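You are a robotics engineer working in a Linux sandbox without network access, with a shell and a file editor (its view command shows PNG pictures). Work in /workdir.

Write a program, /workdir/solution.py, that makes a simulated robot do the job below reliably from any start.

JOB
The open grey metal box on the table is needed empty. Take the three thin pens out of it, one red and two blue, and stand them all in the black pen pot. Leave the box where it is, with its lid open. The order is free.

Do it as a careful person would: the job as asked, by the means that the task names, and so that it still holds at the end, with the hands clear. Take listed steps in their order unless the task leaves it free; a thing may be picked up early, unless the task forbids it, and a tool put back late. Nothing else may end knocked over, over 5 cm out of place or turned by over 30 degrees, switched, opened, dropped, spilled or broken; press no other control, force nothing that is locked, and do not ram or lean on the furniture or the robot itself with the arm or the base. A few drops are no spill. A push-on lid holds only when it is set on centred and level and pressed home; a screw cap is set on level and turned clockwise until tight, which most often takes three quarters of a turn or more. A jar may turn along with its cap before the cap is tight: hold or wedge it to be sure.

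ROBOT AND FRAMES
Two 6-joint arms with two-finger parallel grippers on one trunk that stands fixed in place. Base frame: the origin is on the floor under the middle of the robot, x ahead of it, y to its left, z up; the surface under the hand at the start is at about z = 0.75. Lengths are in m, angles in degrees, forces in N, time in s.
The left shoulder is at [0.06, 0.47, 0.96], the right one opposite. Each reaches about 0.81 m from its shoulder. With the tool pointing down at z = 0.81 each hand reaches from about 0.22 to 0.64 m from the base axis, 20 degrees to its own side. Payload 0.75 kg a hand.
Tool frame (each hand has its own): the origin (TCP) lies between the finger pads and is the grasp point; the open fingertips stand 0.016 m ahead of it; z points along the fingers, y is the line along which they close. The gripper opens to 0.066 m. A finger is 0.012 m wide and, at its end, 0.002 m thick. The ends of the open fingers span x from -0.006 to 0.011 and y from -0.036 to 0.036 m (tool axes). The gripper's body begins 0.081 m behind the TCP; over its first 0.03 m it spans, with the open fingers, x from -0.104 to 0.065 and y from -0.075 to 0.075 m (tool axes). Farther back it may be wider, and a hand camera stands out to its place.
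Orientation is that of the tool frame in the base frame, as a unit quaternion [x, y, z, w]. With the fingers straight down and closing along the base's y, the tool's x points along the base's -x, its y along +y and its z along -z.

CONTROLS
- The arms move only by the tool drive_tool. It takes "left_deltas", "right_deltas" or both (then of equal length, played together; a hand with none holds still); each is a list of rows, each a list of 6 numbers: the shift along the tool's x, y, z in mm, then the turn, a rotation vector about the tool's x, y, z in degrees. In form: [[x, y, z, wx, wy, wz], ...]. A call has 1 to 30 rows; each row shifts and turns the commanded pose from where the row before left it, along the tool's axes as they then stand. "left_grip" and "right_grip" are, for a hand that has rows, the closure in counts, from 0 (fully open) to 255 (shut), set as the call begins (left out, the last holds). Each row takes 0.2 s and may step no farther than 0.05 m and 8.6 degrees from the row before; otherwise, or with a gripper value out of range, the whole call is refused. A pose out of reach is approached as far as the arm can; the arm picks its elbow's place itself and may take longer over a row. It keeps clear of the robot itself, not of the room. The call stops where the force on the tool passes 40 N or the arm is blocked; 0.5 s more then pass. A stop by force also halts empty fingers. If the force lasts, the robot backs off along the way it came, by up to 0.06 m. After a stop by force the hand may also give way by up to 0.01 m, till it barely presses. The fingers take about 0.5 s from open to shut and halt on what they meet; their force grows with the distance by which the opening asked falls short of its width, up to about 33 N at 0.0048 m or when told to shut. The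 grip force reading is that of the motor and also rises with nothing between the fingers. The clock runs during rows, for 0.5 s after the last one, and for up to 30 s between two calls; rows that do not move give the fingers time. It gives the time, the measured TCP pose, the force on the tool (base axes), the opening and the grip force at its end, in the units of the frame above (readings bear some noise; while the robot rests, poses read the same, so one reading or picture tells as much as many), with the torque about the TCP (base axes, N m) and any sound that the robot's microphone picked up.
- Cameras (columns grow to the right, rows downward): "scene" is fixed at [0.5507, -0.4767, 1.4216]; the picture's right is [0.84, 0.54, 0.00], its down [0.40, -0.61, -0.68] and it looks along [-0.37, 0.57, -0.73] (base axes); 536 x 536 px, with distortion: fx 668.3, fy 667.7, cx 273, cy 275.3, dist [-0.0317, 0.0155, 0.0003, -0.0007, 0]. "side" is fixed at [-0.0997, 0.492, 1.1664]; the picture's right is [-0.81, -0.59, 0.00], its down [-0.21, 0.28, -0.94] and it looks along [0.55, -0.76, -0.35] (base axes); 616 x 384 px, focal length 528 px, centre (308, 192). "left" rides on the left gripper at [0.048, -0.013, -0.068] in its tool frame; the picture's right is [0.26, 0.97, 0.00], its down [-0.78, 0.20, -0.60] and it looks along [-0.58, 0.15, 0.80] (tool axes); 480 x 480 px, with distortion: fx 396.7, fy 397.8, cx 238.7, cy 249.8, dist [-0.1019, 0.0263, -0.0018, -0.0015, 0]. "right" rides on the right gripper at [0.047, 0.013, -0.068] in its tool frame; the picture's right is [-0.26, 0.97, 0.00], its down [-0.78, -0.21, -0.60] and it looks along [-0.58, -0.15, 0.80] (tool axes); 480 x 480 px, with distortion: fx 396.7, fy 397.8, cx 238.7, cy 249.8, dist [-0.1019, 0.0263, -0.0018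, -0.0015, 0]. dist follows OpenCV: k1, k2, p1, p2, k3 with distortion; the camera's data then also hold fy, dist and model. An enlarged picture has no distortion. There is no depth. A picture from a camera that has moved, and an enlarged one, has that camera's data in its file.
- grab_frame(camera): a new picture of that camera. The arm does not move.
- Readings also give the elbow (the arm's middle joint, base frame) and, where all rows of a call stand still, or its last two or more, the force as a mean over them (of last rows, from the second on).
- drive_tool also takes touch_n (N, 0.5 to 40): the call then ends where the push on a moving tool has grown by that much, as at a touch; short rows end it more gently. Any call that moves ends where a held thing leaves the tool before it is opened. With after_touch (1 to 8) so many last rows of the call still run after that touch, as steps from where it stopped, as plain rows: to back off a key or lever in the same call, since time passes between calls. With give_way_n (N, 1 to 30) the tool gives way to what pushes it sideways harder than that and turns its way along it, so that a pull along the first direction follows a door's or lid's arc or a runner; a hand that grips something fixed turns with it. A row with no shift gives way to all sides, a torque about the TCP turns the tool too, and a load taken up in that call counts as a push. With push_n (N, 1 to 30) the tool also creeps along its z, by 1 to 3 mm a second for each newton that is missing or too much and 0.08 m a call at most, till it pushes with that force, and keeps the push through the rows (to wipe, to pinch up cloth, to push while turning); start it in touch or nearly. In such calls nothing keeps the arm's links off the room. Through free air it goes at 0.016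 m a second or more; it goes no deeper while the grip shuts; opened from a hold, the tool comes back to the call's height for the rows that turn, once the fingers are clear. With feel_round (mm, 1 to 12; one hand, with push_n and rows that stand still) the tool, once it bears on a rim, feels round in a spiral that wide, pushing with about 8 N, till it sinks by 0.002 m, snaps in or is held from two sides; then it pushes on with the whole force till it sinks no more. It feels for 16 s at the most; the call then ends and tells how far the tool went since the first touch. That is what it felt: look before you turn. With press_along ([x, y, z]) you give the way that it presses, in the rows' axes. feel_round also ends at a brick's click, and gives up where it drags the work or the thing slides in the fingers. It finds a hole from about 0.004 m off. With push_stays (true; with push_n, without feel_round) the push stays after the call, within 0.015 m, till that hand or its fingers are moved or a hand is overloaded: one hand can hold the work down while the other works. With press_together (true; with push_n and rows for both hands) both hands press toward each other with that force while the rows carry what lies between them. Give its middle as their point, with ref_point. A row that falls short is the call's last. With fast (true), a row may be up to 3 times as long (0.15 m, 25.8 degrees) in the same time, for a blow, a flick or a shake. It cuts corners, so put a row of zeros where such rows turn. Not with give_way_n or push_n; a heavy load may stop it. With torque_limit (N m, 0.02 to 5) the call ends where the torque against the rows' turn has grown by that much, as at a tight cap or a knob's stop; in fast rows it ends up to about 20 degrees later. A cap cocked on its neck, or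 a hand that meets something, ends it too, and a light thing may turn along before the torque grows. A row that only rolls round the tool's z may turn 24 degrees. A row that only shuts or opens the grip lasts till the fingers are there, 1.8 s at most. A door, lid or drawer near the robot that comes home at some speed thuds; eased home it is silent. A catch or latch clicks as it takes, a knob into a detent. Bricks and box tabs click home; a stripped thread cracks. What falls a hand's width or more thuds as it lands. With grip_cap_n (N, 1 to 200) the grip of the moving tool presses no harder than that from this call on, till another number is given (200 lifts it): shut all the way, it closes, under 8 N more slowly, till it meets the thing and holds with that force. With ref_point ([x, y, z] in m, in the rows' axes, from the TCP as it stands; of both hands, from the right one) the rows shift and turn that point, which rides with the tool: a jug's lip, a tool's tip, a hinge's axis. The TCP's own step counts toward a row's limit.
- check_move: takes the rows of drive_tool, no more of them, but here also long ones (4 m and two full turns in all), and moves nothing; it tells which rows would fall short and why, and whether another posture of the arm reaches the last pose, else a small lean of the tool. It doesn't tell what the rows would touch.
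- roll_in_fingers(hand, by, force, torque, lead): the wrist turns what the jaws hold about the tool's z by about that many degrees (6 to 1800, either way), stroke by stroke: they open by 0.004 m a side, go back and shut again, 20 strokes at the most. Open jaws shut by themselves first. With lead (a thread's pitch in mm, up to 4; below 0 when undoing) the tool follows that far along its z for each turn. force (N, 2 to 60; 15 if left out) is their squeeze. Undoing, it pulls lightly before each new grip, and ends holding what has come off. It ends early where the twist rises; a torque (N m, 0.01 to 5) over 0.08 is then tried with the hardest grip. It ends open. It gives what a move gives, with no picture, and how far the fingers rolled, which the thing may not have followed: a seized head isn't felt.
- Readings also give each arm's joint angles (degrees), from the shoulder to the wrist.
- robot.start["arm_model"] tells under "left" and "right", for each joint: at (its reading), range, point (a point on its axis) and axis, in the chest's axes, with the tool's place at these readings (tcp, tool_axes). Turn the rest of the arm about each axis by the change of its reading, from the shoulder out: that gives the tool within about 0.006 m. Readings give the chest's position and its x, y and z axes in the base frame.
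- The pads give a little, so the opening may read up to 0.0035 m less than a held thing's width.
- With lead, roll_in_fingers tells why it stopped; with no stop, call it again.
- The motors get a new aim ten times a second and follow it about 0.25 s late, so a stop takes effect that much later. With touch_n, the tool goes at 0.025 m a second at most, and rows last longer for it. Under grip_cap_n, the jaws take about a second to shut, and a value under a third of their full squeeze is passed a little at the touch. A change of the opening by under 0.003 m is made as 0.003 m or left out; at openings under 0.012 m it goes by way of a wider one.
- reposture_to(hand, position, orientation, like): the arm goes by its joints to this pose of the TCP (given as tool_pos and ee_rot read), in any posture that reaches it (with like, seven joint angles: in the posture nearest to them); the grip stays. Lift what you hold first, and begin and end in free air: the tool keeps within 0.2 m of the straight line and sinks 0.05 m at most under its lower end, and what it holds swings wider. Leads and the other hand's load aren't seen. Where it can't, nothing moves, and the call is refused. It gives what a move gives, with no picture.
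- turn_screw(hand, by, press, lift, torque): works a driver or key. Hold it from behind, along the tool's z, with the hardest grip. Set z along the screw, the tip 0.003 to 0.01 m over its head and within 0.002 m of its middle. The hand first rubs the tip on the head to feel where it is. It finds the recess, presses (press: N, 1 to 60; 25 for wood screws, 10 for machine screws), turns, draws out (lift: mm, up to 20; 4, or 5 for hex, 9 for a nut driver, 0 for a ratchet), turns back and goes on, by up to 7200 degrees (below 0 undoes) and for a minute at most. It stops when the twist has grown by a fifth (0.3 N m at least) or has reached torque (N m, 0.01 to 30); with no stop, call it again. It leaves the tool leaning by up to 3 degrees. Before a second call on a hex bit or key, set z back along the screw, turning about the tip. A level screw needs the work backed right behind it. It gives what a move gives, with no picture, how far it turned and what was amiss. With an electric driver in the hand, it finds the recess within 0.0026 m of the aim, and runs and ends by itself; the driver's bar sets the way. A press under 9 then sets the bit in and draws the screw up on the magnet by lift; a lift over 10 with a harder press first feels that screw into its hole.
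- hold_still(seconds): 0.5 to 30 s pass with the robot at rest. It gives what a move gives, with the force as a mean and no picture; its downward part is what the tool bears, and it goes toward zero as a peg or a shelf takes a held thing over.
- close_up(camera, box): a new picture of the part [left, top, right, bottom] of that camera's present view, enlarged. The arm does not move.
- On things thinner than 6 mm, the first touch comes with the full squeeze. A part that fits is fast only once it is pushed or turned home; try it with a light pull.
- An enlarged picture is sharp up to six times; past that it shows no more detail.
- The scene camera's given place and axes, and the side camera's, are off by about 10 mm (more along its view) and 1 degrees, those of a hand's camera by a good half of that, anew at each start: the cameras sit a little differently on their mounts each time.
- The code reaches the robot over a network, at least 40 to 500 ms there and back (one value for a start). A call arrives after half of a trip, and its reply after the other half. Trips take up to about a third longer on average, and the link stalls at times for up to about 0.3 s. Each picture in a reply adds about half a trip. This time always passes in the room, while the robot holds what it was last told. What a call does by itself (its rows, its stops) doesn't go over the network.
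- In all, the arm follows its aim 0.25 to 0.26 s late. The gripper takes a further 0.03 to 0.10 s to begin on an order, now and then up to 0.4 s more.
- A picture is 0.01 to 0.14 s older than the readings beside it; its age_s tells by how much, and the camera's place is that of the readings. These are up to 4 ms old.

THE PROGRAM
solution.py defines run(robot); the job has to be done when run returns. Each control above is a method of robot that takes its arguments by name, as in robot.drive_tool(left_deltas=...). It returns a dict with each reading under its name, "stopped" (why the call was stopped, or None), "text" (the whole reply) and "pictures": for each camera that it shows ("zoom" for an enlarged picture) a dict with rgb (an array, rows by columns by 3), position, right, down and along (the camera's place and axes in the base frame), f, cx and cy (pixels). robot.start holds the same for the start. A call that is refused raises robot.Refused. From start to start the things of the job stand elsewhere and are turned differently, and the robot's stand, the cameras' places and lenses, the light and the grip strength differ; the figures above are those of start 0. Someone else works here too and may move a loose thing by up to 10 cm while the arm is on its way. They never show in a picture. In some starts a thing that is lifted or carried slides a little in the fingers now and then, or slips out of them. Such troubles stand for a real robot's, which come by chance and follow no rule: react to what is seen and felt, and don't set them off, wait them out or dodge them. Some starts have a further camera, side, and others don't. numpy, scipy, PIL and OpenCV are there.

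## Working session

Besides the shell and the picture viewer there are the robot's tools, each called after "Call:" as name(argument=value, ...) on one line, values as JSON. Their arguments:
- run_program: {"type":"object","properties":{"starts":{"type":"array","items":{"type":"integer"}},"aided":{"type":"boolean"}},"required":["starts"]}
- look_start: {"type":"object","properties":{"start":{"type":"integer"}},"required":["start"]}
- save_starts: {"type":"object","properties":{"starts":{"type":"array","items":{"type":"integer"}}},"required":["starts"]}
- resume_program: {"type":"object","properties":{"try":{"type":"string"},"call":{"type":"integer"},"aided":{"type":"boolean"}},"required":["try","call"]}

Start 0 reads:
clock: 0.0
left_tool_pos: [0.3359, 0.1115, 0.9763]
left_ee_rot: [0.0, 1.0, 0.005, -0.004]
left_force: [-0.1, 0.7, -0.6]
left_torque: [-0.03, 0.0, -0.05]
left_finger_gap: 0.066
left_finger_force: 0.2
left_joint angles: [52.4, 20.0, 0.0, 78.7, 0.0, 82.1, 52.3]
left_elbow: [0.157, 0.3438, 1.2219]
right_tool_pos: [0.3359, -0.1106, 0.9902]
right_ee_rot: [-0.001, 1.0, -0.005, -0.004]
right_force: [0.9, 0.6, 0.0]
right_torque: [0.0, 0.04, -0.01]
right_finger_gap: 0.066
right_finger_force: 0.1
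right_joint angles: [52.5, 19.8, 0.0, 76.4, 0.0, 84.6, 52.4]
right_elbow: [0.1559, -0.345, 1.222]
chest position: [-0.0002, 0.0, 0.9599]
chest axes: [[1.0, 0.0, 0.0], [0.0, 1.0, 0.0], [0.0, 0.0, 1.0]]
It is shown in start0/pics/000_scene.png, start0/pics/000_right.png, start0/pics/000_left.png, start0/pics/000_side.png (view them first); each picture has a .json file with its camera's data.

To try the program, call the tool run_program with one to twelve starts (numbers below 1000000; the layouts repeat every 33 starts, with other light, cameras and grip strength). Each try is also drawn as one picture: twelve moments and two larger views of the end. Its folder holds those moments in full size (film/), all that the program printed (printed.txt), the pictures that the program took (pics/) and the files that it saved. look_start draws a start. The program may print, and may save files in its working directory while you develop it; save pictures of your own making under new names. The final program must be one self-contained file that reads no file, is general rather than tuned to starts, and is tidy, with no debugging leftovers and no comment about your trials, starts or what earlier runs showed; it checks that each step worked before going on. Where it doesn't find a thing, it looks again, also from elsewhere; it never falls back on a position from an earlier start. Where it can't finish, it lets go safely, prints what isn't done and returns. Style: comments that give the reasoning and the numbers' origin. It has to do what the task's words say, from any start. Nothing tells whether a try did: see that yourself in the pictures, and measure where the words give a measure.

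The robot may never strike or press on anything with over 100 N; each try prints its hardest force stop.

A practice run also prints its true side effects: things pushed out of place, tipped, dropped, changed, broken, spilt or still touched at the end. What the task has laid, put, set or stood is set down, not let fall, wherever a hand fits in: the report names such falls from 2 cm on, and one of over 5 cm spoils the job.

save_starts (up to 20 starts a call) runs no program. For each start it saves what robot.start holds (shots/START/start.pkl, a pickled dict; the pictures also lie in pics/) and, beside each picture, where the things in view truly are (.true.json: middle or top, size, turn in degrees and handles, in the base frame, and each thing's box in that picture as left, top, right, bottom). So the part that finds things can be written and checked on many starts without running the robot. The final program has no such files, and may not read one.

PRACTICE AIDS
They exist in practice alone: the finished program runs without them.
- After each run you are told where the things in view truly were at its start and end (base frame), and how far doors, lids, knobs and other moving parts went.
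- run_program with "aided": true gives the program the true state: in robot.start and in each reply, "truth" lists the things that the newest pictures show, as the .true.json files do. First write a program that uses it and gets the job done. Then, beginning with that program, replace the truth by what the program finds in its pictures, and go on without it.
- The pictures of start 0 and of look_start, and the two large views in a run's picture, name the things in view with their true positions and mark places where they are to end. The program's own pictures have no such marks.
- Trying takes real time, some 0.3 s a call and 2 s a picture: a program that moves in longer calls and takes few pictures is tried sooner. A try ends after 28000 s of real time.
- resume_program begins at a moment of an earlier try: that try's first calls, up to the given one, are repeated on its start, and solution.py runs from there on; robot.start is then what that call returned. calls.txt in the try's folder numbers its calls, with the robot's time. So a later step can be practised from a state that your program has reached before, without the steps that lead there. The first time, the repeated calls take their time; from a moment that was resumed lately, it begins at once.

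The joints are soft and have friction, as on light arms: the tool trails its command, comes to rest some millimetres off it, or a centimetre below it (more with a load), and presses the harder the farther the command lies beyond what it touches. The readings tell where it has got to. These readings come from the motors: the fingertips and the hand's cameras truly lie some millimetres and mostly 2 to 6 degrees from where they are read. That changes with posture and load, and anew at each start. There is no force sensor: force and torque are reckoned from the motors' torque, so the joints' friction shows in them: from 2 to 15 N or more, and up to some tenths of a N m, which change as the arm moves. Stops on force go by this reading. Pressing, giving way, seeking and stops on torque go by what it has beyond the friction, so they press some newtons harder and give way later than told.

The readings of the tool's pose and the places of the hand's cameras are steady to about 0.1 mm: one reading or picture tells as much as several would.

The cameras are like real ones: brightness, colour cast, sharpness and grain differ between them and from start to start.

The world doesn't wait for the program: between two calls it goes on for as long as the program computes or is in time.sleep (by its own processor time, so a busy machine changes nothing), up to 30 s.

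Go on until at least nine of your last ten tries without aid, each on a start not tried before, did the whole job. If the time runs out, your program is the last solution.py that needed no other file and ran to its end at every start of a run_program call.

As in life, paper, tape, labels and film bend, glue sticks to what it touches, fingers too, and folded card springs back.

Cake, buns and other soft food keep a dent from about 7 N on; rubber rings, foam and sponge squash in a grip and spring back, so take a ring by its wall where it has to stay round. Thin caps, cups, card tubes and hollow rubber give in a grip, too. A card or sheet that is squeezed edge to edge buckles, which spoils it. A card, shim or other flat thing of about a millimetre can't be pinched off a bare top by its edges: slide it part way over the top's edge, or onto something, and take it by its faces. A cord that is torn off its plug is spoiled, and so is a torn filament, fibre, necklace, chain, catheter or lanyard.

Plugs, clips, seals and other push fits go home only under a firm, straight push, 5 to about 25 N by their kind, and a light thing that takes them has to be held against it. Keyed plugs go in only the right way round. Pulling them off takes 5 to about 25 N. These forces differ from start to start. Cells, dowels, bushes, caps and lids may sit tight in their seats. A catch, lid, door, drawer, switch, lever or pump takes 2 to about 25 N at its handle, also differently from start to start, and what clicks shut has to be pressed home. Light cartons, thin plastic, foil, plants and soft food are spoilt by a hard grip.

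```bash
cd /workdir; ls -laR . | head -50; cat start0/pics/*.json; nproc; free -g; python3 -c "import cv2, scipy, numpy; print(cv2.__version__, scipy.__version__, numpy.__version__)"; pip list 2>/dev/null
```

```text
.:
total 16
drwxr-xr-x  4 agent agent 4096 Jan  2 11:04 .
drwxr-xr-x 22 root  root  4096 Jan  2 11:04 ..
drwxr-xr-x  2 agent agent 4096 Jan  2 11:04 pics
drwxr-xr-x  3 agent agent 4096 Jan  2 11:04 start0

./pics:
total 8
drwxr-xr-x 2 agent agent 4096 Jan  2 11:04 .
drwxr-xr-x 4 agent agent 4096 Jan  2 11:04 ..

./start0:
total 12
drwxr-xr-x 3 agent agent 4096 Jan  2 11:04 .
drwxr-xr-x 4 agent agent 4096 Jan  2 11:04 ..
drwxr-xr-x 2 agent agent 4096 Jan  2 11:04 pics

./start0/pics:
total 1408
drwxr-xr-x 2 agent agent   4096 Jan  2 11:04 .
drwxr-xr-x 3 agent agent   4096 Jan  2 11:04 ..
-rw-r--r-- 1 agent agent    277 Jan  1  1970 000_left.json
-rw-r--r-- 1 agent agent 293122 Jan  1  1970 000_left.png
-rw-r--r-- 1 agent agent    277 Jan  1  1970 000_right.json
-rw-r--r-- 1 agent agent 341545 Jan  1  1970 000_right.png
-rw-r--r-- 1 agent agent    277 Jan  1  1970 000_scene.json
-rw-r--r-- 1 agent agent 411206 Jan  1  1970 000_scene.png
-rw-r--r-- 1 agent agent    197 Jan  1  1970 000_side.json
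-rw-r--r-- 1 agent agent 361342 Jan  1  1970 000_side.png
{"position": [0.2884, 0.0984, 1.0439], "right": [-0.2544, 0.967, 0.0142], "down": [0.7809, 0.1967, 0.5929], "along": [0.5706, 0.1619, -0.8051], "f": 396.7, "cx": 238.7, "cy": 249.8, "fy": 397.8, "dist": [-0.1019, 0.0263, -0.0018, -0.0015, 0], "model": "radial", "age_s": 0.072}{"position": [0.2885, -0.097, 1.0577], "right": [0.2557, 0.9667, -0.0107], "down": [0.7805, -0.2, 0.5922], "along": [0.5703, -0.1597, -0.8057], "f": 396.7, "cx": 238.7, "cy": 249.8, "fy": 397.8, "dist": [-0.1019, 0.0263, -0.0018, -0.0015, 0], "model": "radial", "age_s": 0.085}{"position": [0.5507, -0.4767, 1.4216], "right": [0.8408, 0.5413, 0.0], "down": [0.3954, -0.6142, -0.6829], "along": [-0.3697, 0.5742, -0.7305], "f": 668.3, "cx": 273.0, "cy": 275.3, "fy": 667.7, "dist": [-0.0317, 0.0155, 0.0003, -0.0007, 0], "model": "radial", "age_s": 0.063}{"position": [-0.0997, 0.492, 1.1664], "right": [-0.8078, -0.5895, 0.0], "down": [-0.208, 0.285, -0.9357], "along": [0.5516, -0.7558, -0.3528], "f": 527.5, "cx": 308.0, "cy": 192.0, "age_s": 0.063}2
               total        used        free      shared  buff/cache   available
Mem:               3           0           3           0           0           3
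Swap:              0           0           0
4.12.0 1.16.1 2.3.5
```

View /workdir/start0/pics/000_scene.png

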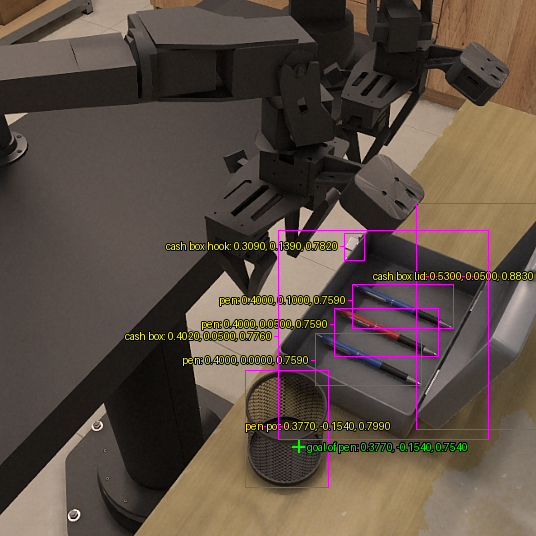

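View /workdir/start0/pics/000_right.png

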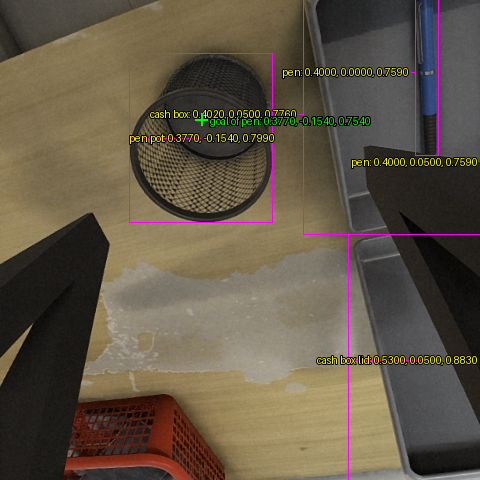

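View /workdir/start0/pics/000_left.png

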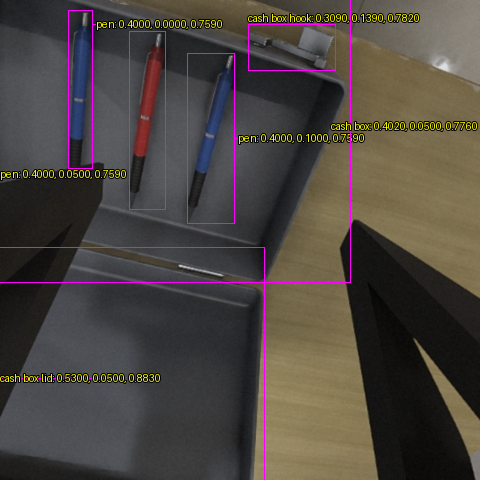

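View /workdir/start0/pics/000_side.png

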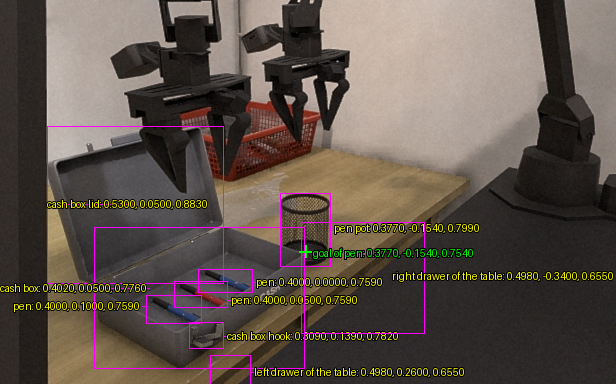

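Call:
save_starts(starts=[0,1,2,3,4,5,6,7,8,9,10,11,12,13,14,15,16,17,18,19])

```text
shots/0: start.pkl, pics/000_scene.true.json, pics/000_right.true.json, pics/000_left.true.json, pics/000_side.true.json
shots/1: start.pkl, pics/000_scene.true.json, pics/000_right.true.json, pics/000_left.true.json, pics/000_side.true.json
shots/2: start.pkl, pics/000_scene.true.json, pics/000_right.true.json, pics/000_left.true.json, pics/000_side.true.json
shots/3: start.pkl, pics/000_scene.true.json, pics/000_right.true.json, pics/000_left.true.json, pics/000_side.true.json
shots/4: start.pkl, pics/000_scene.true.json, pics/000_right.true.json, pics/000_left.true.json, pics/000_side.true.json
shots/5: start.pkl, pics/000_scene.true.json, pics/000_right.true.json, pics/000_left.true.json, pics/000_side.true.json
shots/6: start.pkl, pics/000_scene.true.json, pics/000_right.true.json, pics/000_left.true.json, pics/000_side.true.json
shots/7: start.pkl, pics/000_scene.true.json, pics/000_right.true.json, pics/000_left.true.json, pics/000_side.true.json
shots/8: start.pkl, pics/000_scene.true.json, pics/000_right.true.json, pics/000_left.true.json, pics/000_side.true.json
shots/9: start.pkl, pics/000_scene.true.json, pics/000_right.true.json, pics/000_left.true.json, pics/000_side.true.json
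shots/10: start.pkl, pics/000_scene.true.json, pics/000_right.true.json, pics/000_left.true.json, pics/000_side.true.json
shots/11: start.pkl, pics/000_scene.true.json, pics/000_right.true.json, pics/000_left.true.json, pics/000_side.true.json
shots/12: start.pkl, pics/000_scene.true.json, pics/000_right.true.json, pics/000_left.true.json, pics/000_side.true.json
shots/13: start.pkl, pics/000_scene.true.json, pics/000_right.true.json, pics/000_left.true.json, pics/000_side.true.json
shots/14: start.pkl, pics/000_scene.true.json, pics/000_right.true.json, pics/000_left.true.json, pics/000_side.true.json
shots/15: start.pkl, pics/000_scene.true.json, pics/000_right.true.json, pics/000_left.true.json, pics/000_side.true.json
shots/16: start.pkl, pics/000_scene.true.json, pics/000_right.true.json, pics/000_left.true.json, pics/000_side.true.json
shots/17: start.pkl, pics/000_scene.true.json, pics/000_right.true.json, pics/000_left.true.json, pics/000_side.true.json
shots/18: start.pkl, pics/000_scene.true.json, pics/000_right.true.json, pics/000_left.true.json, pics/000_side.true.json
shots/19: start.pkl, pics/000_scene.true.json, pics/000_right.true.json, pics/000_left.true.json, pics/000_side.true.json
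```

```bash
cd /workdir; ls shots/0 shots/0/pics; cat shots/0/pics/000_scene.true.json; echo; python3 -c "
import pickle
d=pickle.load(open('shots/0/start.pkl','rb'))
for k,v in d.items():
    if k=='pictures':
        for c,p in v.items(): print(c,{a:(b if a!='rgb' else b.shape) for a,b in p.items()})
    else: print(k,repr(v))
"
```

```text
shots/0:
pics
start.pkl

shots/0/pics:
000_left.json
000_left.png
000_left.true.json
000_right.json
000_right.png
000_right.true.json
000_scene.json
000_scene.png
000_scene.true.json
000_side.json
000_side.png
000_side.true.json
{"time_s": 0.0, "things": [{"name": "pen", "centre": [0.4, 0.0, 0.759], "size": [0.142, 0.012, 0.01], "yaw": 0.0, "tilt": 0, "foot_top_z": [0.754, 0.764], "box": [315, 333, 421, 385]}, {"name": "pen pot", "top": [0.377, -0.154, 0.754], "size": [0.055, 0.055], "yaw": -100.0}, {"name": "pen", "centre": [0.4, 0.05, 0.759], "size": [0.142, 0.012, 0.01], "yaw": 0.0, "tilt": 0, "foot_top_z": [0.754, 0.764], "box": [334, 308, 438, 356]}, {"name": "pen", "centre": [0.4, 0.1, 0.759], "size": [0.142, 0.012, 0.01], "yaw": 0.0, "tilt": 0, "foot_top_z": [0.754, 0.764], "box": [352, 284, 453, 328]}, {"name": "cash box hook", "centre": [0.309, 0.139, 0.782], "handles": [[0.302, 0.148, 0.782]], "moves": "turns", "axis": [-1.0, 0.0, 0.0], "pivot": [0.312, 0.115, 0.78], "now": 70.0, "shut_open": [0.0, 70.0], "box": [344, 233, 364, 260]}, {"name": "pen pot", "centre": [0.377, -0.154, 0.799], "size": [0.08, 0.08, 0.098], "yaw": -100.0, "tilt": 0, "foot_top_z": [0.75, 0.848], "box": [245, 370, 328, 487]}, {"name": "cash box lid", "centre": [0.53, 0.05, 0.883], "handles": [[0.537, 0.05, 0.974]], "moves": "turns", "axis": [0.0, 1.0, 0.0], "pivot": [0.486, 0.05, 0.803], "now": 105.0, "shut_open": [0.0, 105.0], "box": [416, 203, 551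, 429]}, {"name": "cash box", "centre": [0.402, 0.05, 0.776], "size": [0.25, 0.175, 0.053], "yaw": -90.0, "tilt": 0, "foot_top_z": [0.75, 0.803], "box": [278, 230, 488, 439]}, {"name": "left drawer of the table", "centre": [0.498, 0.26, 0.655], "handles": [[0.307, 0.26, 0.665]], "moves": "slides", "axis": [-1.0, 0.0, 0.0], "now": 0.0, "shut_open": [0.0, 0.31]}, {"name": "right drawer of the table", "centre": [0.498, -0.34, 0.655], "handles": [[0.307, -0.34, 0.665]], "moves": "slides", "axis": [-1.0, 0.0, 0.0], "now": 0.0, "shut_open": [0.0, 0.31]}]}
stopped None
text 'clock: 0.0\nleft_tool_pos: [0.3359, 0.1115, 0.9763]\nleft_ee_rot: [0.0, 1.0, 0.005, -0.004]\nleft_force: [-0.1, 0.7, -0.6]\nleft_torque: [-0.03, 0.0, -0.05]\nleft_finger_gap: 0.066\nleft_finger_force: 0.2\nleft_joint angles: [52.4, 20.0, 0.0, 78.7, 0.0, 82.1, 52.3]\nleft_elbow: [0.157, 0.3438, 1.2219]\nright_tool_pos: [0.3359, -0.1106, 0.9902]\nright_ee_rot: [-0.001, 1.0, -0.005, -0.004]\nright_force: [0.9, 0.6, 0.0]\nright_torque: [0.0, 0.04, -0.01]\nright_finger_gap: 0.066\nright_finger_force: 0.1\nright_joint angles: [52.5, 19.8, 0.0, 76.4, 0.0, 84.6, 52.4]\nright_elbow: [0.1559, -0.345, 1.222]\nchest position: [-0.0002, 0.0, 0.9599]\nchest axes: [[1.0, 0.0, 0.0], [0.0, 1.0, 0.0], [0.0, 0.0, 1.0]]'
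clock 0.0
left_tool_pos [0.3359, 0.1115, 0.9763]
left_ee_rot [0.0, 1.0, 0.005, -0.004]
left_force [-0.1, 0.7, -0.6]
left_torque [-0.03, 0.0, -0.05]
left_finger_gap 0.066
left_finger_force 0.2
left_joint angles [52.4, 20.0, 0.0, 78.7, 0.0, 82.1, 52.3]
left_elbow [0.157, 0.3438, 1.2219]
right_tool_pos [0.3359, -0.1106, 0.9902]
right_ee_rot [-0.001, 1.0, -0.005, -0.004]
right_force [0.9, 0.6, 0.0]
right_torque [0.0, 0.04, -0.01]
right_finger_gap 0.066
right_finger_force 0.1
right_joint angles [52.5, 19.8, 0.0, 76.4, 0.0, 84.6, 52.4]
right_elbow [0.1559, -0.345, 1.222]
chest position [-0.0002, 0.0, 0.9599]
chest axes [[1.0, 0.0, 0.0], [0.0, 1.0, 0.0], [0.0, 0.0, 1.0]]
scene {'position': array([ 0.5507, -0.4767,  1.4216]), 'right': array([0.8408, 0.5413, 0.    ]), 'down': array([ 0.3954, -0.6142, -0.6829]), 'along': array([-0.3697,  0.5742, -0.7305]), 'f': 668.3, 'cx': 273.0, 'cy': 275.3, 'fy': 667.7, 'dist': array([-0.0317,  0.0155,  0.0003, -0.0007,  0.    ]), 'model': 'radial', 'age_s': 0.063, 'rgb': (536, 536, 3)}
right {'position': array([ 0.2885, -0.097 ,  1.0577]), 'right': array([ 0.2557,  0.9667, -0.0107]), 'down': array([ 0.7805, -0.2   ,  0.5922]), 'along': array([ 0.5703, -0.1597, -0.8057]), 'f': 396.7, 'cx': 238.7, 'cy': 249.8, 'fy': 397.8, 'dist': array([-0.1019,  0.0263, -0.0018, -0.0015,  0.    ]), 'model': 'radial', 'age_s': 0.085, 'rgb': (480, 480, 3)}
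left {'position': array([0.2884, 0.0984, 1.0439]), 'right': array([-0.2544,  0.967 ,  0.0142]), 'down': array([0.7809, 0.1967, 0.5929]), 'along': array([ 0.5706,  0.1619, -0.8051]), 'f': 396.7, 'cx': 238.7, 'cy': 249.8, 'fy': 397.8, 'dist': array([-0.1019,  0.0263, -0.0018, -0.0015,  0.    ]), 'model': 'radial', 'age_s': 0.072, 'rgb': (480, 480, 3)}
side {'position': array([-0.0997,  0.492 ,  1.1664]), 'right': array([-0.8078, -0.5895,  0.    ]), 'down': array([-0.208 ,  0.285 , -0.9357]), 'along': array([ 0.5516, -0.7558, -0.3528]), 'f': 527.5, 'cx': 308.0, 'cy': 192.0, 'age_s': 0.063, 'rgb': (384, 616, 3)}
arm_model {'left': {'at': [52.43, 19.97, 0.0, 78.74, -0.01, 82.06, 52.35], 'range': [[-175.0, 175.0], [-104.0, 70.0], [0.0, 0.0], [2.0, 178.0], [-175.0, 175.0], [-105.0, 126.0], [-175.0, 175.0]], 'point': [[0.06, 0.47, -0.048], [0.06, 0.47, 0.0], [0.06, 0.47, 0.0], [0.1566, 0.3444, 0.2616], [0.2772, 0.1877, 0.2313], [0.3374, 0.1094, 0.2162], [0.3366, 0.1105, 0.1114]], 'axis': [[0.0, 0.0, -1.0], [0.7926, 0.6097, 0.0], [0.0, 0.0, 0.0], [0.7926, 0.6097, 0.0], [-0.6027, 0.7835, 0.1515], [0.7926, 0.6097, 0.0001], [0.0082, -0.0108, 0.9999]], 'slides': [False, False, False, False, False, False, False], 'tcp': [0.3359, 0.1115, 0.0164], 'tool_axes': [[-1.0, 0.0006, 0.0074], [0.0007, 0.9999, 0.0108], [-0.0074, 0.0108, -0.9999]]}, 'right': {'at': [52.47, 19.76, 0.0, 76.42, 0.0, 84.59, 52.36], 'range': [[-175.0, 175.0], [-104.0, 70.0], [0.0, 0.0], [2.0, 178.0], [-175.0, 175.0], [-105.0, 126.0], [-175.0, 175.0]], 'point': [[0.06, -0.47, -0.0481], [0.06, -0.47, 0.0], [0.06, -0.47, 0.0], [0.1559, -0.3451, 0.2622], [0.277, -0.1874, 0.2407], [0.3376, -0.1086, 0.2299], [0.3367, -0.1097, 0.1252]], 'axis': [[0.0, 0.0, 1.0], [-0.7931, 0.6091, 0.0], [0.0, 0.0, 0.0], [-0.7931, 0.6091, 0.0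], [0.6056, 0.7885, -0.1076], [-0.7931, 0.6091, 0.0], [-0.0081, -0.0106, -0.9999]], 'slides': [False, False, False, False, False, False, False], 'tcp': [0.336, -0.1107, 0.0302], 'tool_axes': [[-1.0, -0.0012, 0.0073], [-0.0013, 0.9999, -0.0106], [-0.0073, -0.0106, -0.9999]]}}
```

Call:
save_starts(starts=[20,21,22,23,24,25,26,27,28,29,30,31,32,33,34,35,36,37,38,39])

```text
shots/20: start.pkl, pics/000_scene.true.json, pics/000_right.true.json, pics/000_left.true.json, pics/000_side.true.json
shots/21: start.pkl, pics/000_scene.true.json, pics/000_right.true.json, pics/000_left.true.json, pics/000_side.true.json
shots/22: start.pkl, pics/000_scene.true.json, pics/000_right.true.json, pics/000_left.true.json, pics/000_side.true.json
shots/23: start.pkl, pics/000_scene.true.json, pics/000_right.true.json, pics/000_left.true.json, pics/000_side.true.json
shots/24: start.pkl, pics/000_scene.true.json, pics/000_right.true.json, pics/000_left.true.json, pics/000_side.true.json
shots/25: start.pkl, pics/000_scene.true.json, pics/000_right.true.json, pics/000_left.true.json, pics/000_side.true.json
shots/26: start.pkl, pics/000_scene.true.json, pics/000_right.true.json, pics/000_left.true.json, pics/000_side.true.json
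shots/27: start.pkl, pics/000_scene.true.json, pics/000_right.true.json, pics/000_left.true.json, pics/000_side.true.json
shots/28: start.pkl, pics/000_scene.true.json, pics/000_right.true.json, pics/000_left.true.json, pics/000_side.true.json
shots/29: start.pkl, pics/000_scene.true.json, pics/000_right.true.json, pics/000_left.true.json, pics/000_side.true.json
shots/30: start.pkl, pics/000_scene.true.json, pics/000_right.true.json, pics/000_left.true.json, pics/000_side.true.json
shots/31: start.pkl, pics/000_scene.true.json, pics/000_right.true.json, pics/000_left.true.json, pics/000_side.true.json
shots/32: start.pkl, pics/000_scene.true.json, pics/000_right.true.json, pics/000_left.true.json, pics/000_side.true.json
shots/33: start.pkl, pics/000_scene.true.json, pics/000_right.true.json, pics/000_left.true.json, pics/000_side.true.json
shots/34: start.pkl, pics/000_scene.true.json, pics/000_right.true.json, pics/000_left.true.json, pics/000_side.true.json
shots/35: start.pkl, pics/000_scene.true.json, pics/000_right.true.json, pics/000_left.true.json, pics/000_side.true.json
shots/36: start.pkl, pics/000_scene.true.json, pics/000_right.true.json, pics/000_left.true.json, pics/000_side.true.json
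shots/37: start.pkl, pics/000_scene.true.json, pics/000_right.true.json, pics/000_left.true.json, pics/000_side.true.json
shots/38: start.pkl, pics/000_scene.true.json, pics/000_right.true.json, pics/000_left.true.json, pics/000_side.true.json
shots/39: start.pkl, pics/000_scene.true.json, pics/000_right.true.json, pics/000_left.true.json, pics/000_side.true.json
```

```bash
cd /workdir; mkdir -p dev; cat > dev/summ.py <<'E'
import json,glob,pickle,sys,os
import numpy as np
for s in sorted(int(x) for x in os.listdir('shots')):
    d=pickle.load(open(f'shots/{s}/start.pkl','rb'))
    things={}
    L=[]
    for f in glob.glob(f'shots/{s}/pics/*.true.json'):
        for t in json.load(open(f))['things']:
            key=(t['name'],tuple(t.get('centre',t.get('top'))))
            things[key]=t
    print('==',s,[c for c in ('scene','side','left','right') if c in d],d['left_tool_pos'],d['right_tool_pos'],d['chest position'], 'scene',d['scene']['position'])
    for k,t in sorted(things.items()):
        if 'drawer' in k[0] or 'top' in t or 'hook' in k[0]: continue
        print('   ',k[0],k[1],t.get('size'),t.get('yaw'),t.get('now',''),t.get('pivot',''))
E
python3 dev/summ.py
```

```text
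Traceback (most recent call last):
  File "/workdir/dev/summ.py", line 11, in <module>
    print('==',s,[c for c in ('scene','side','left','right') if c in d],d['left_tool_pos'],d['right_tool_pos'],d['chest position'], 'scene',d['scene']['position'])
                                                                                                                                            ~^^^^^^^^^
KeyError: 'scene'
```

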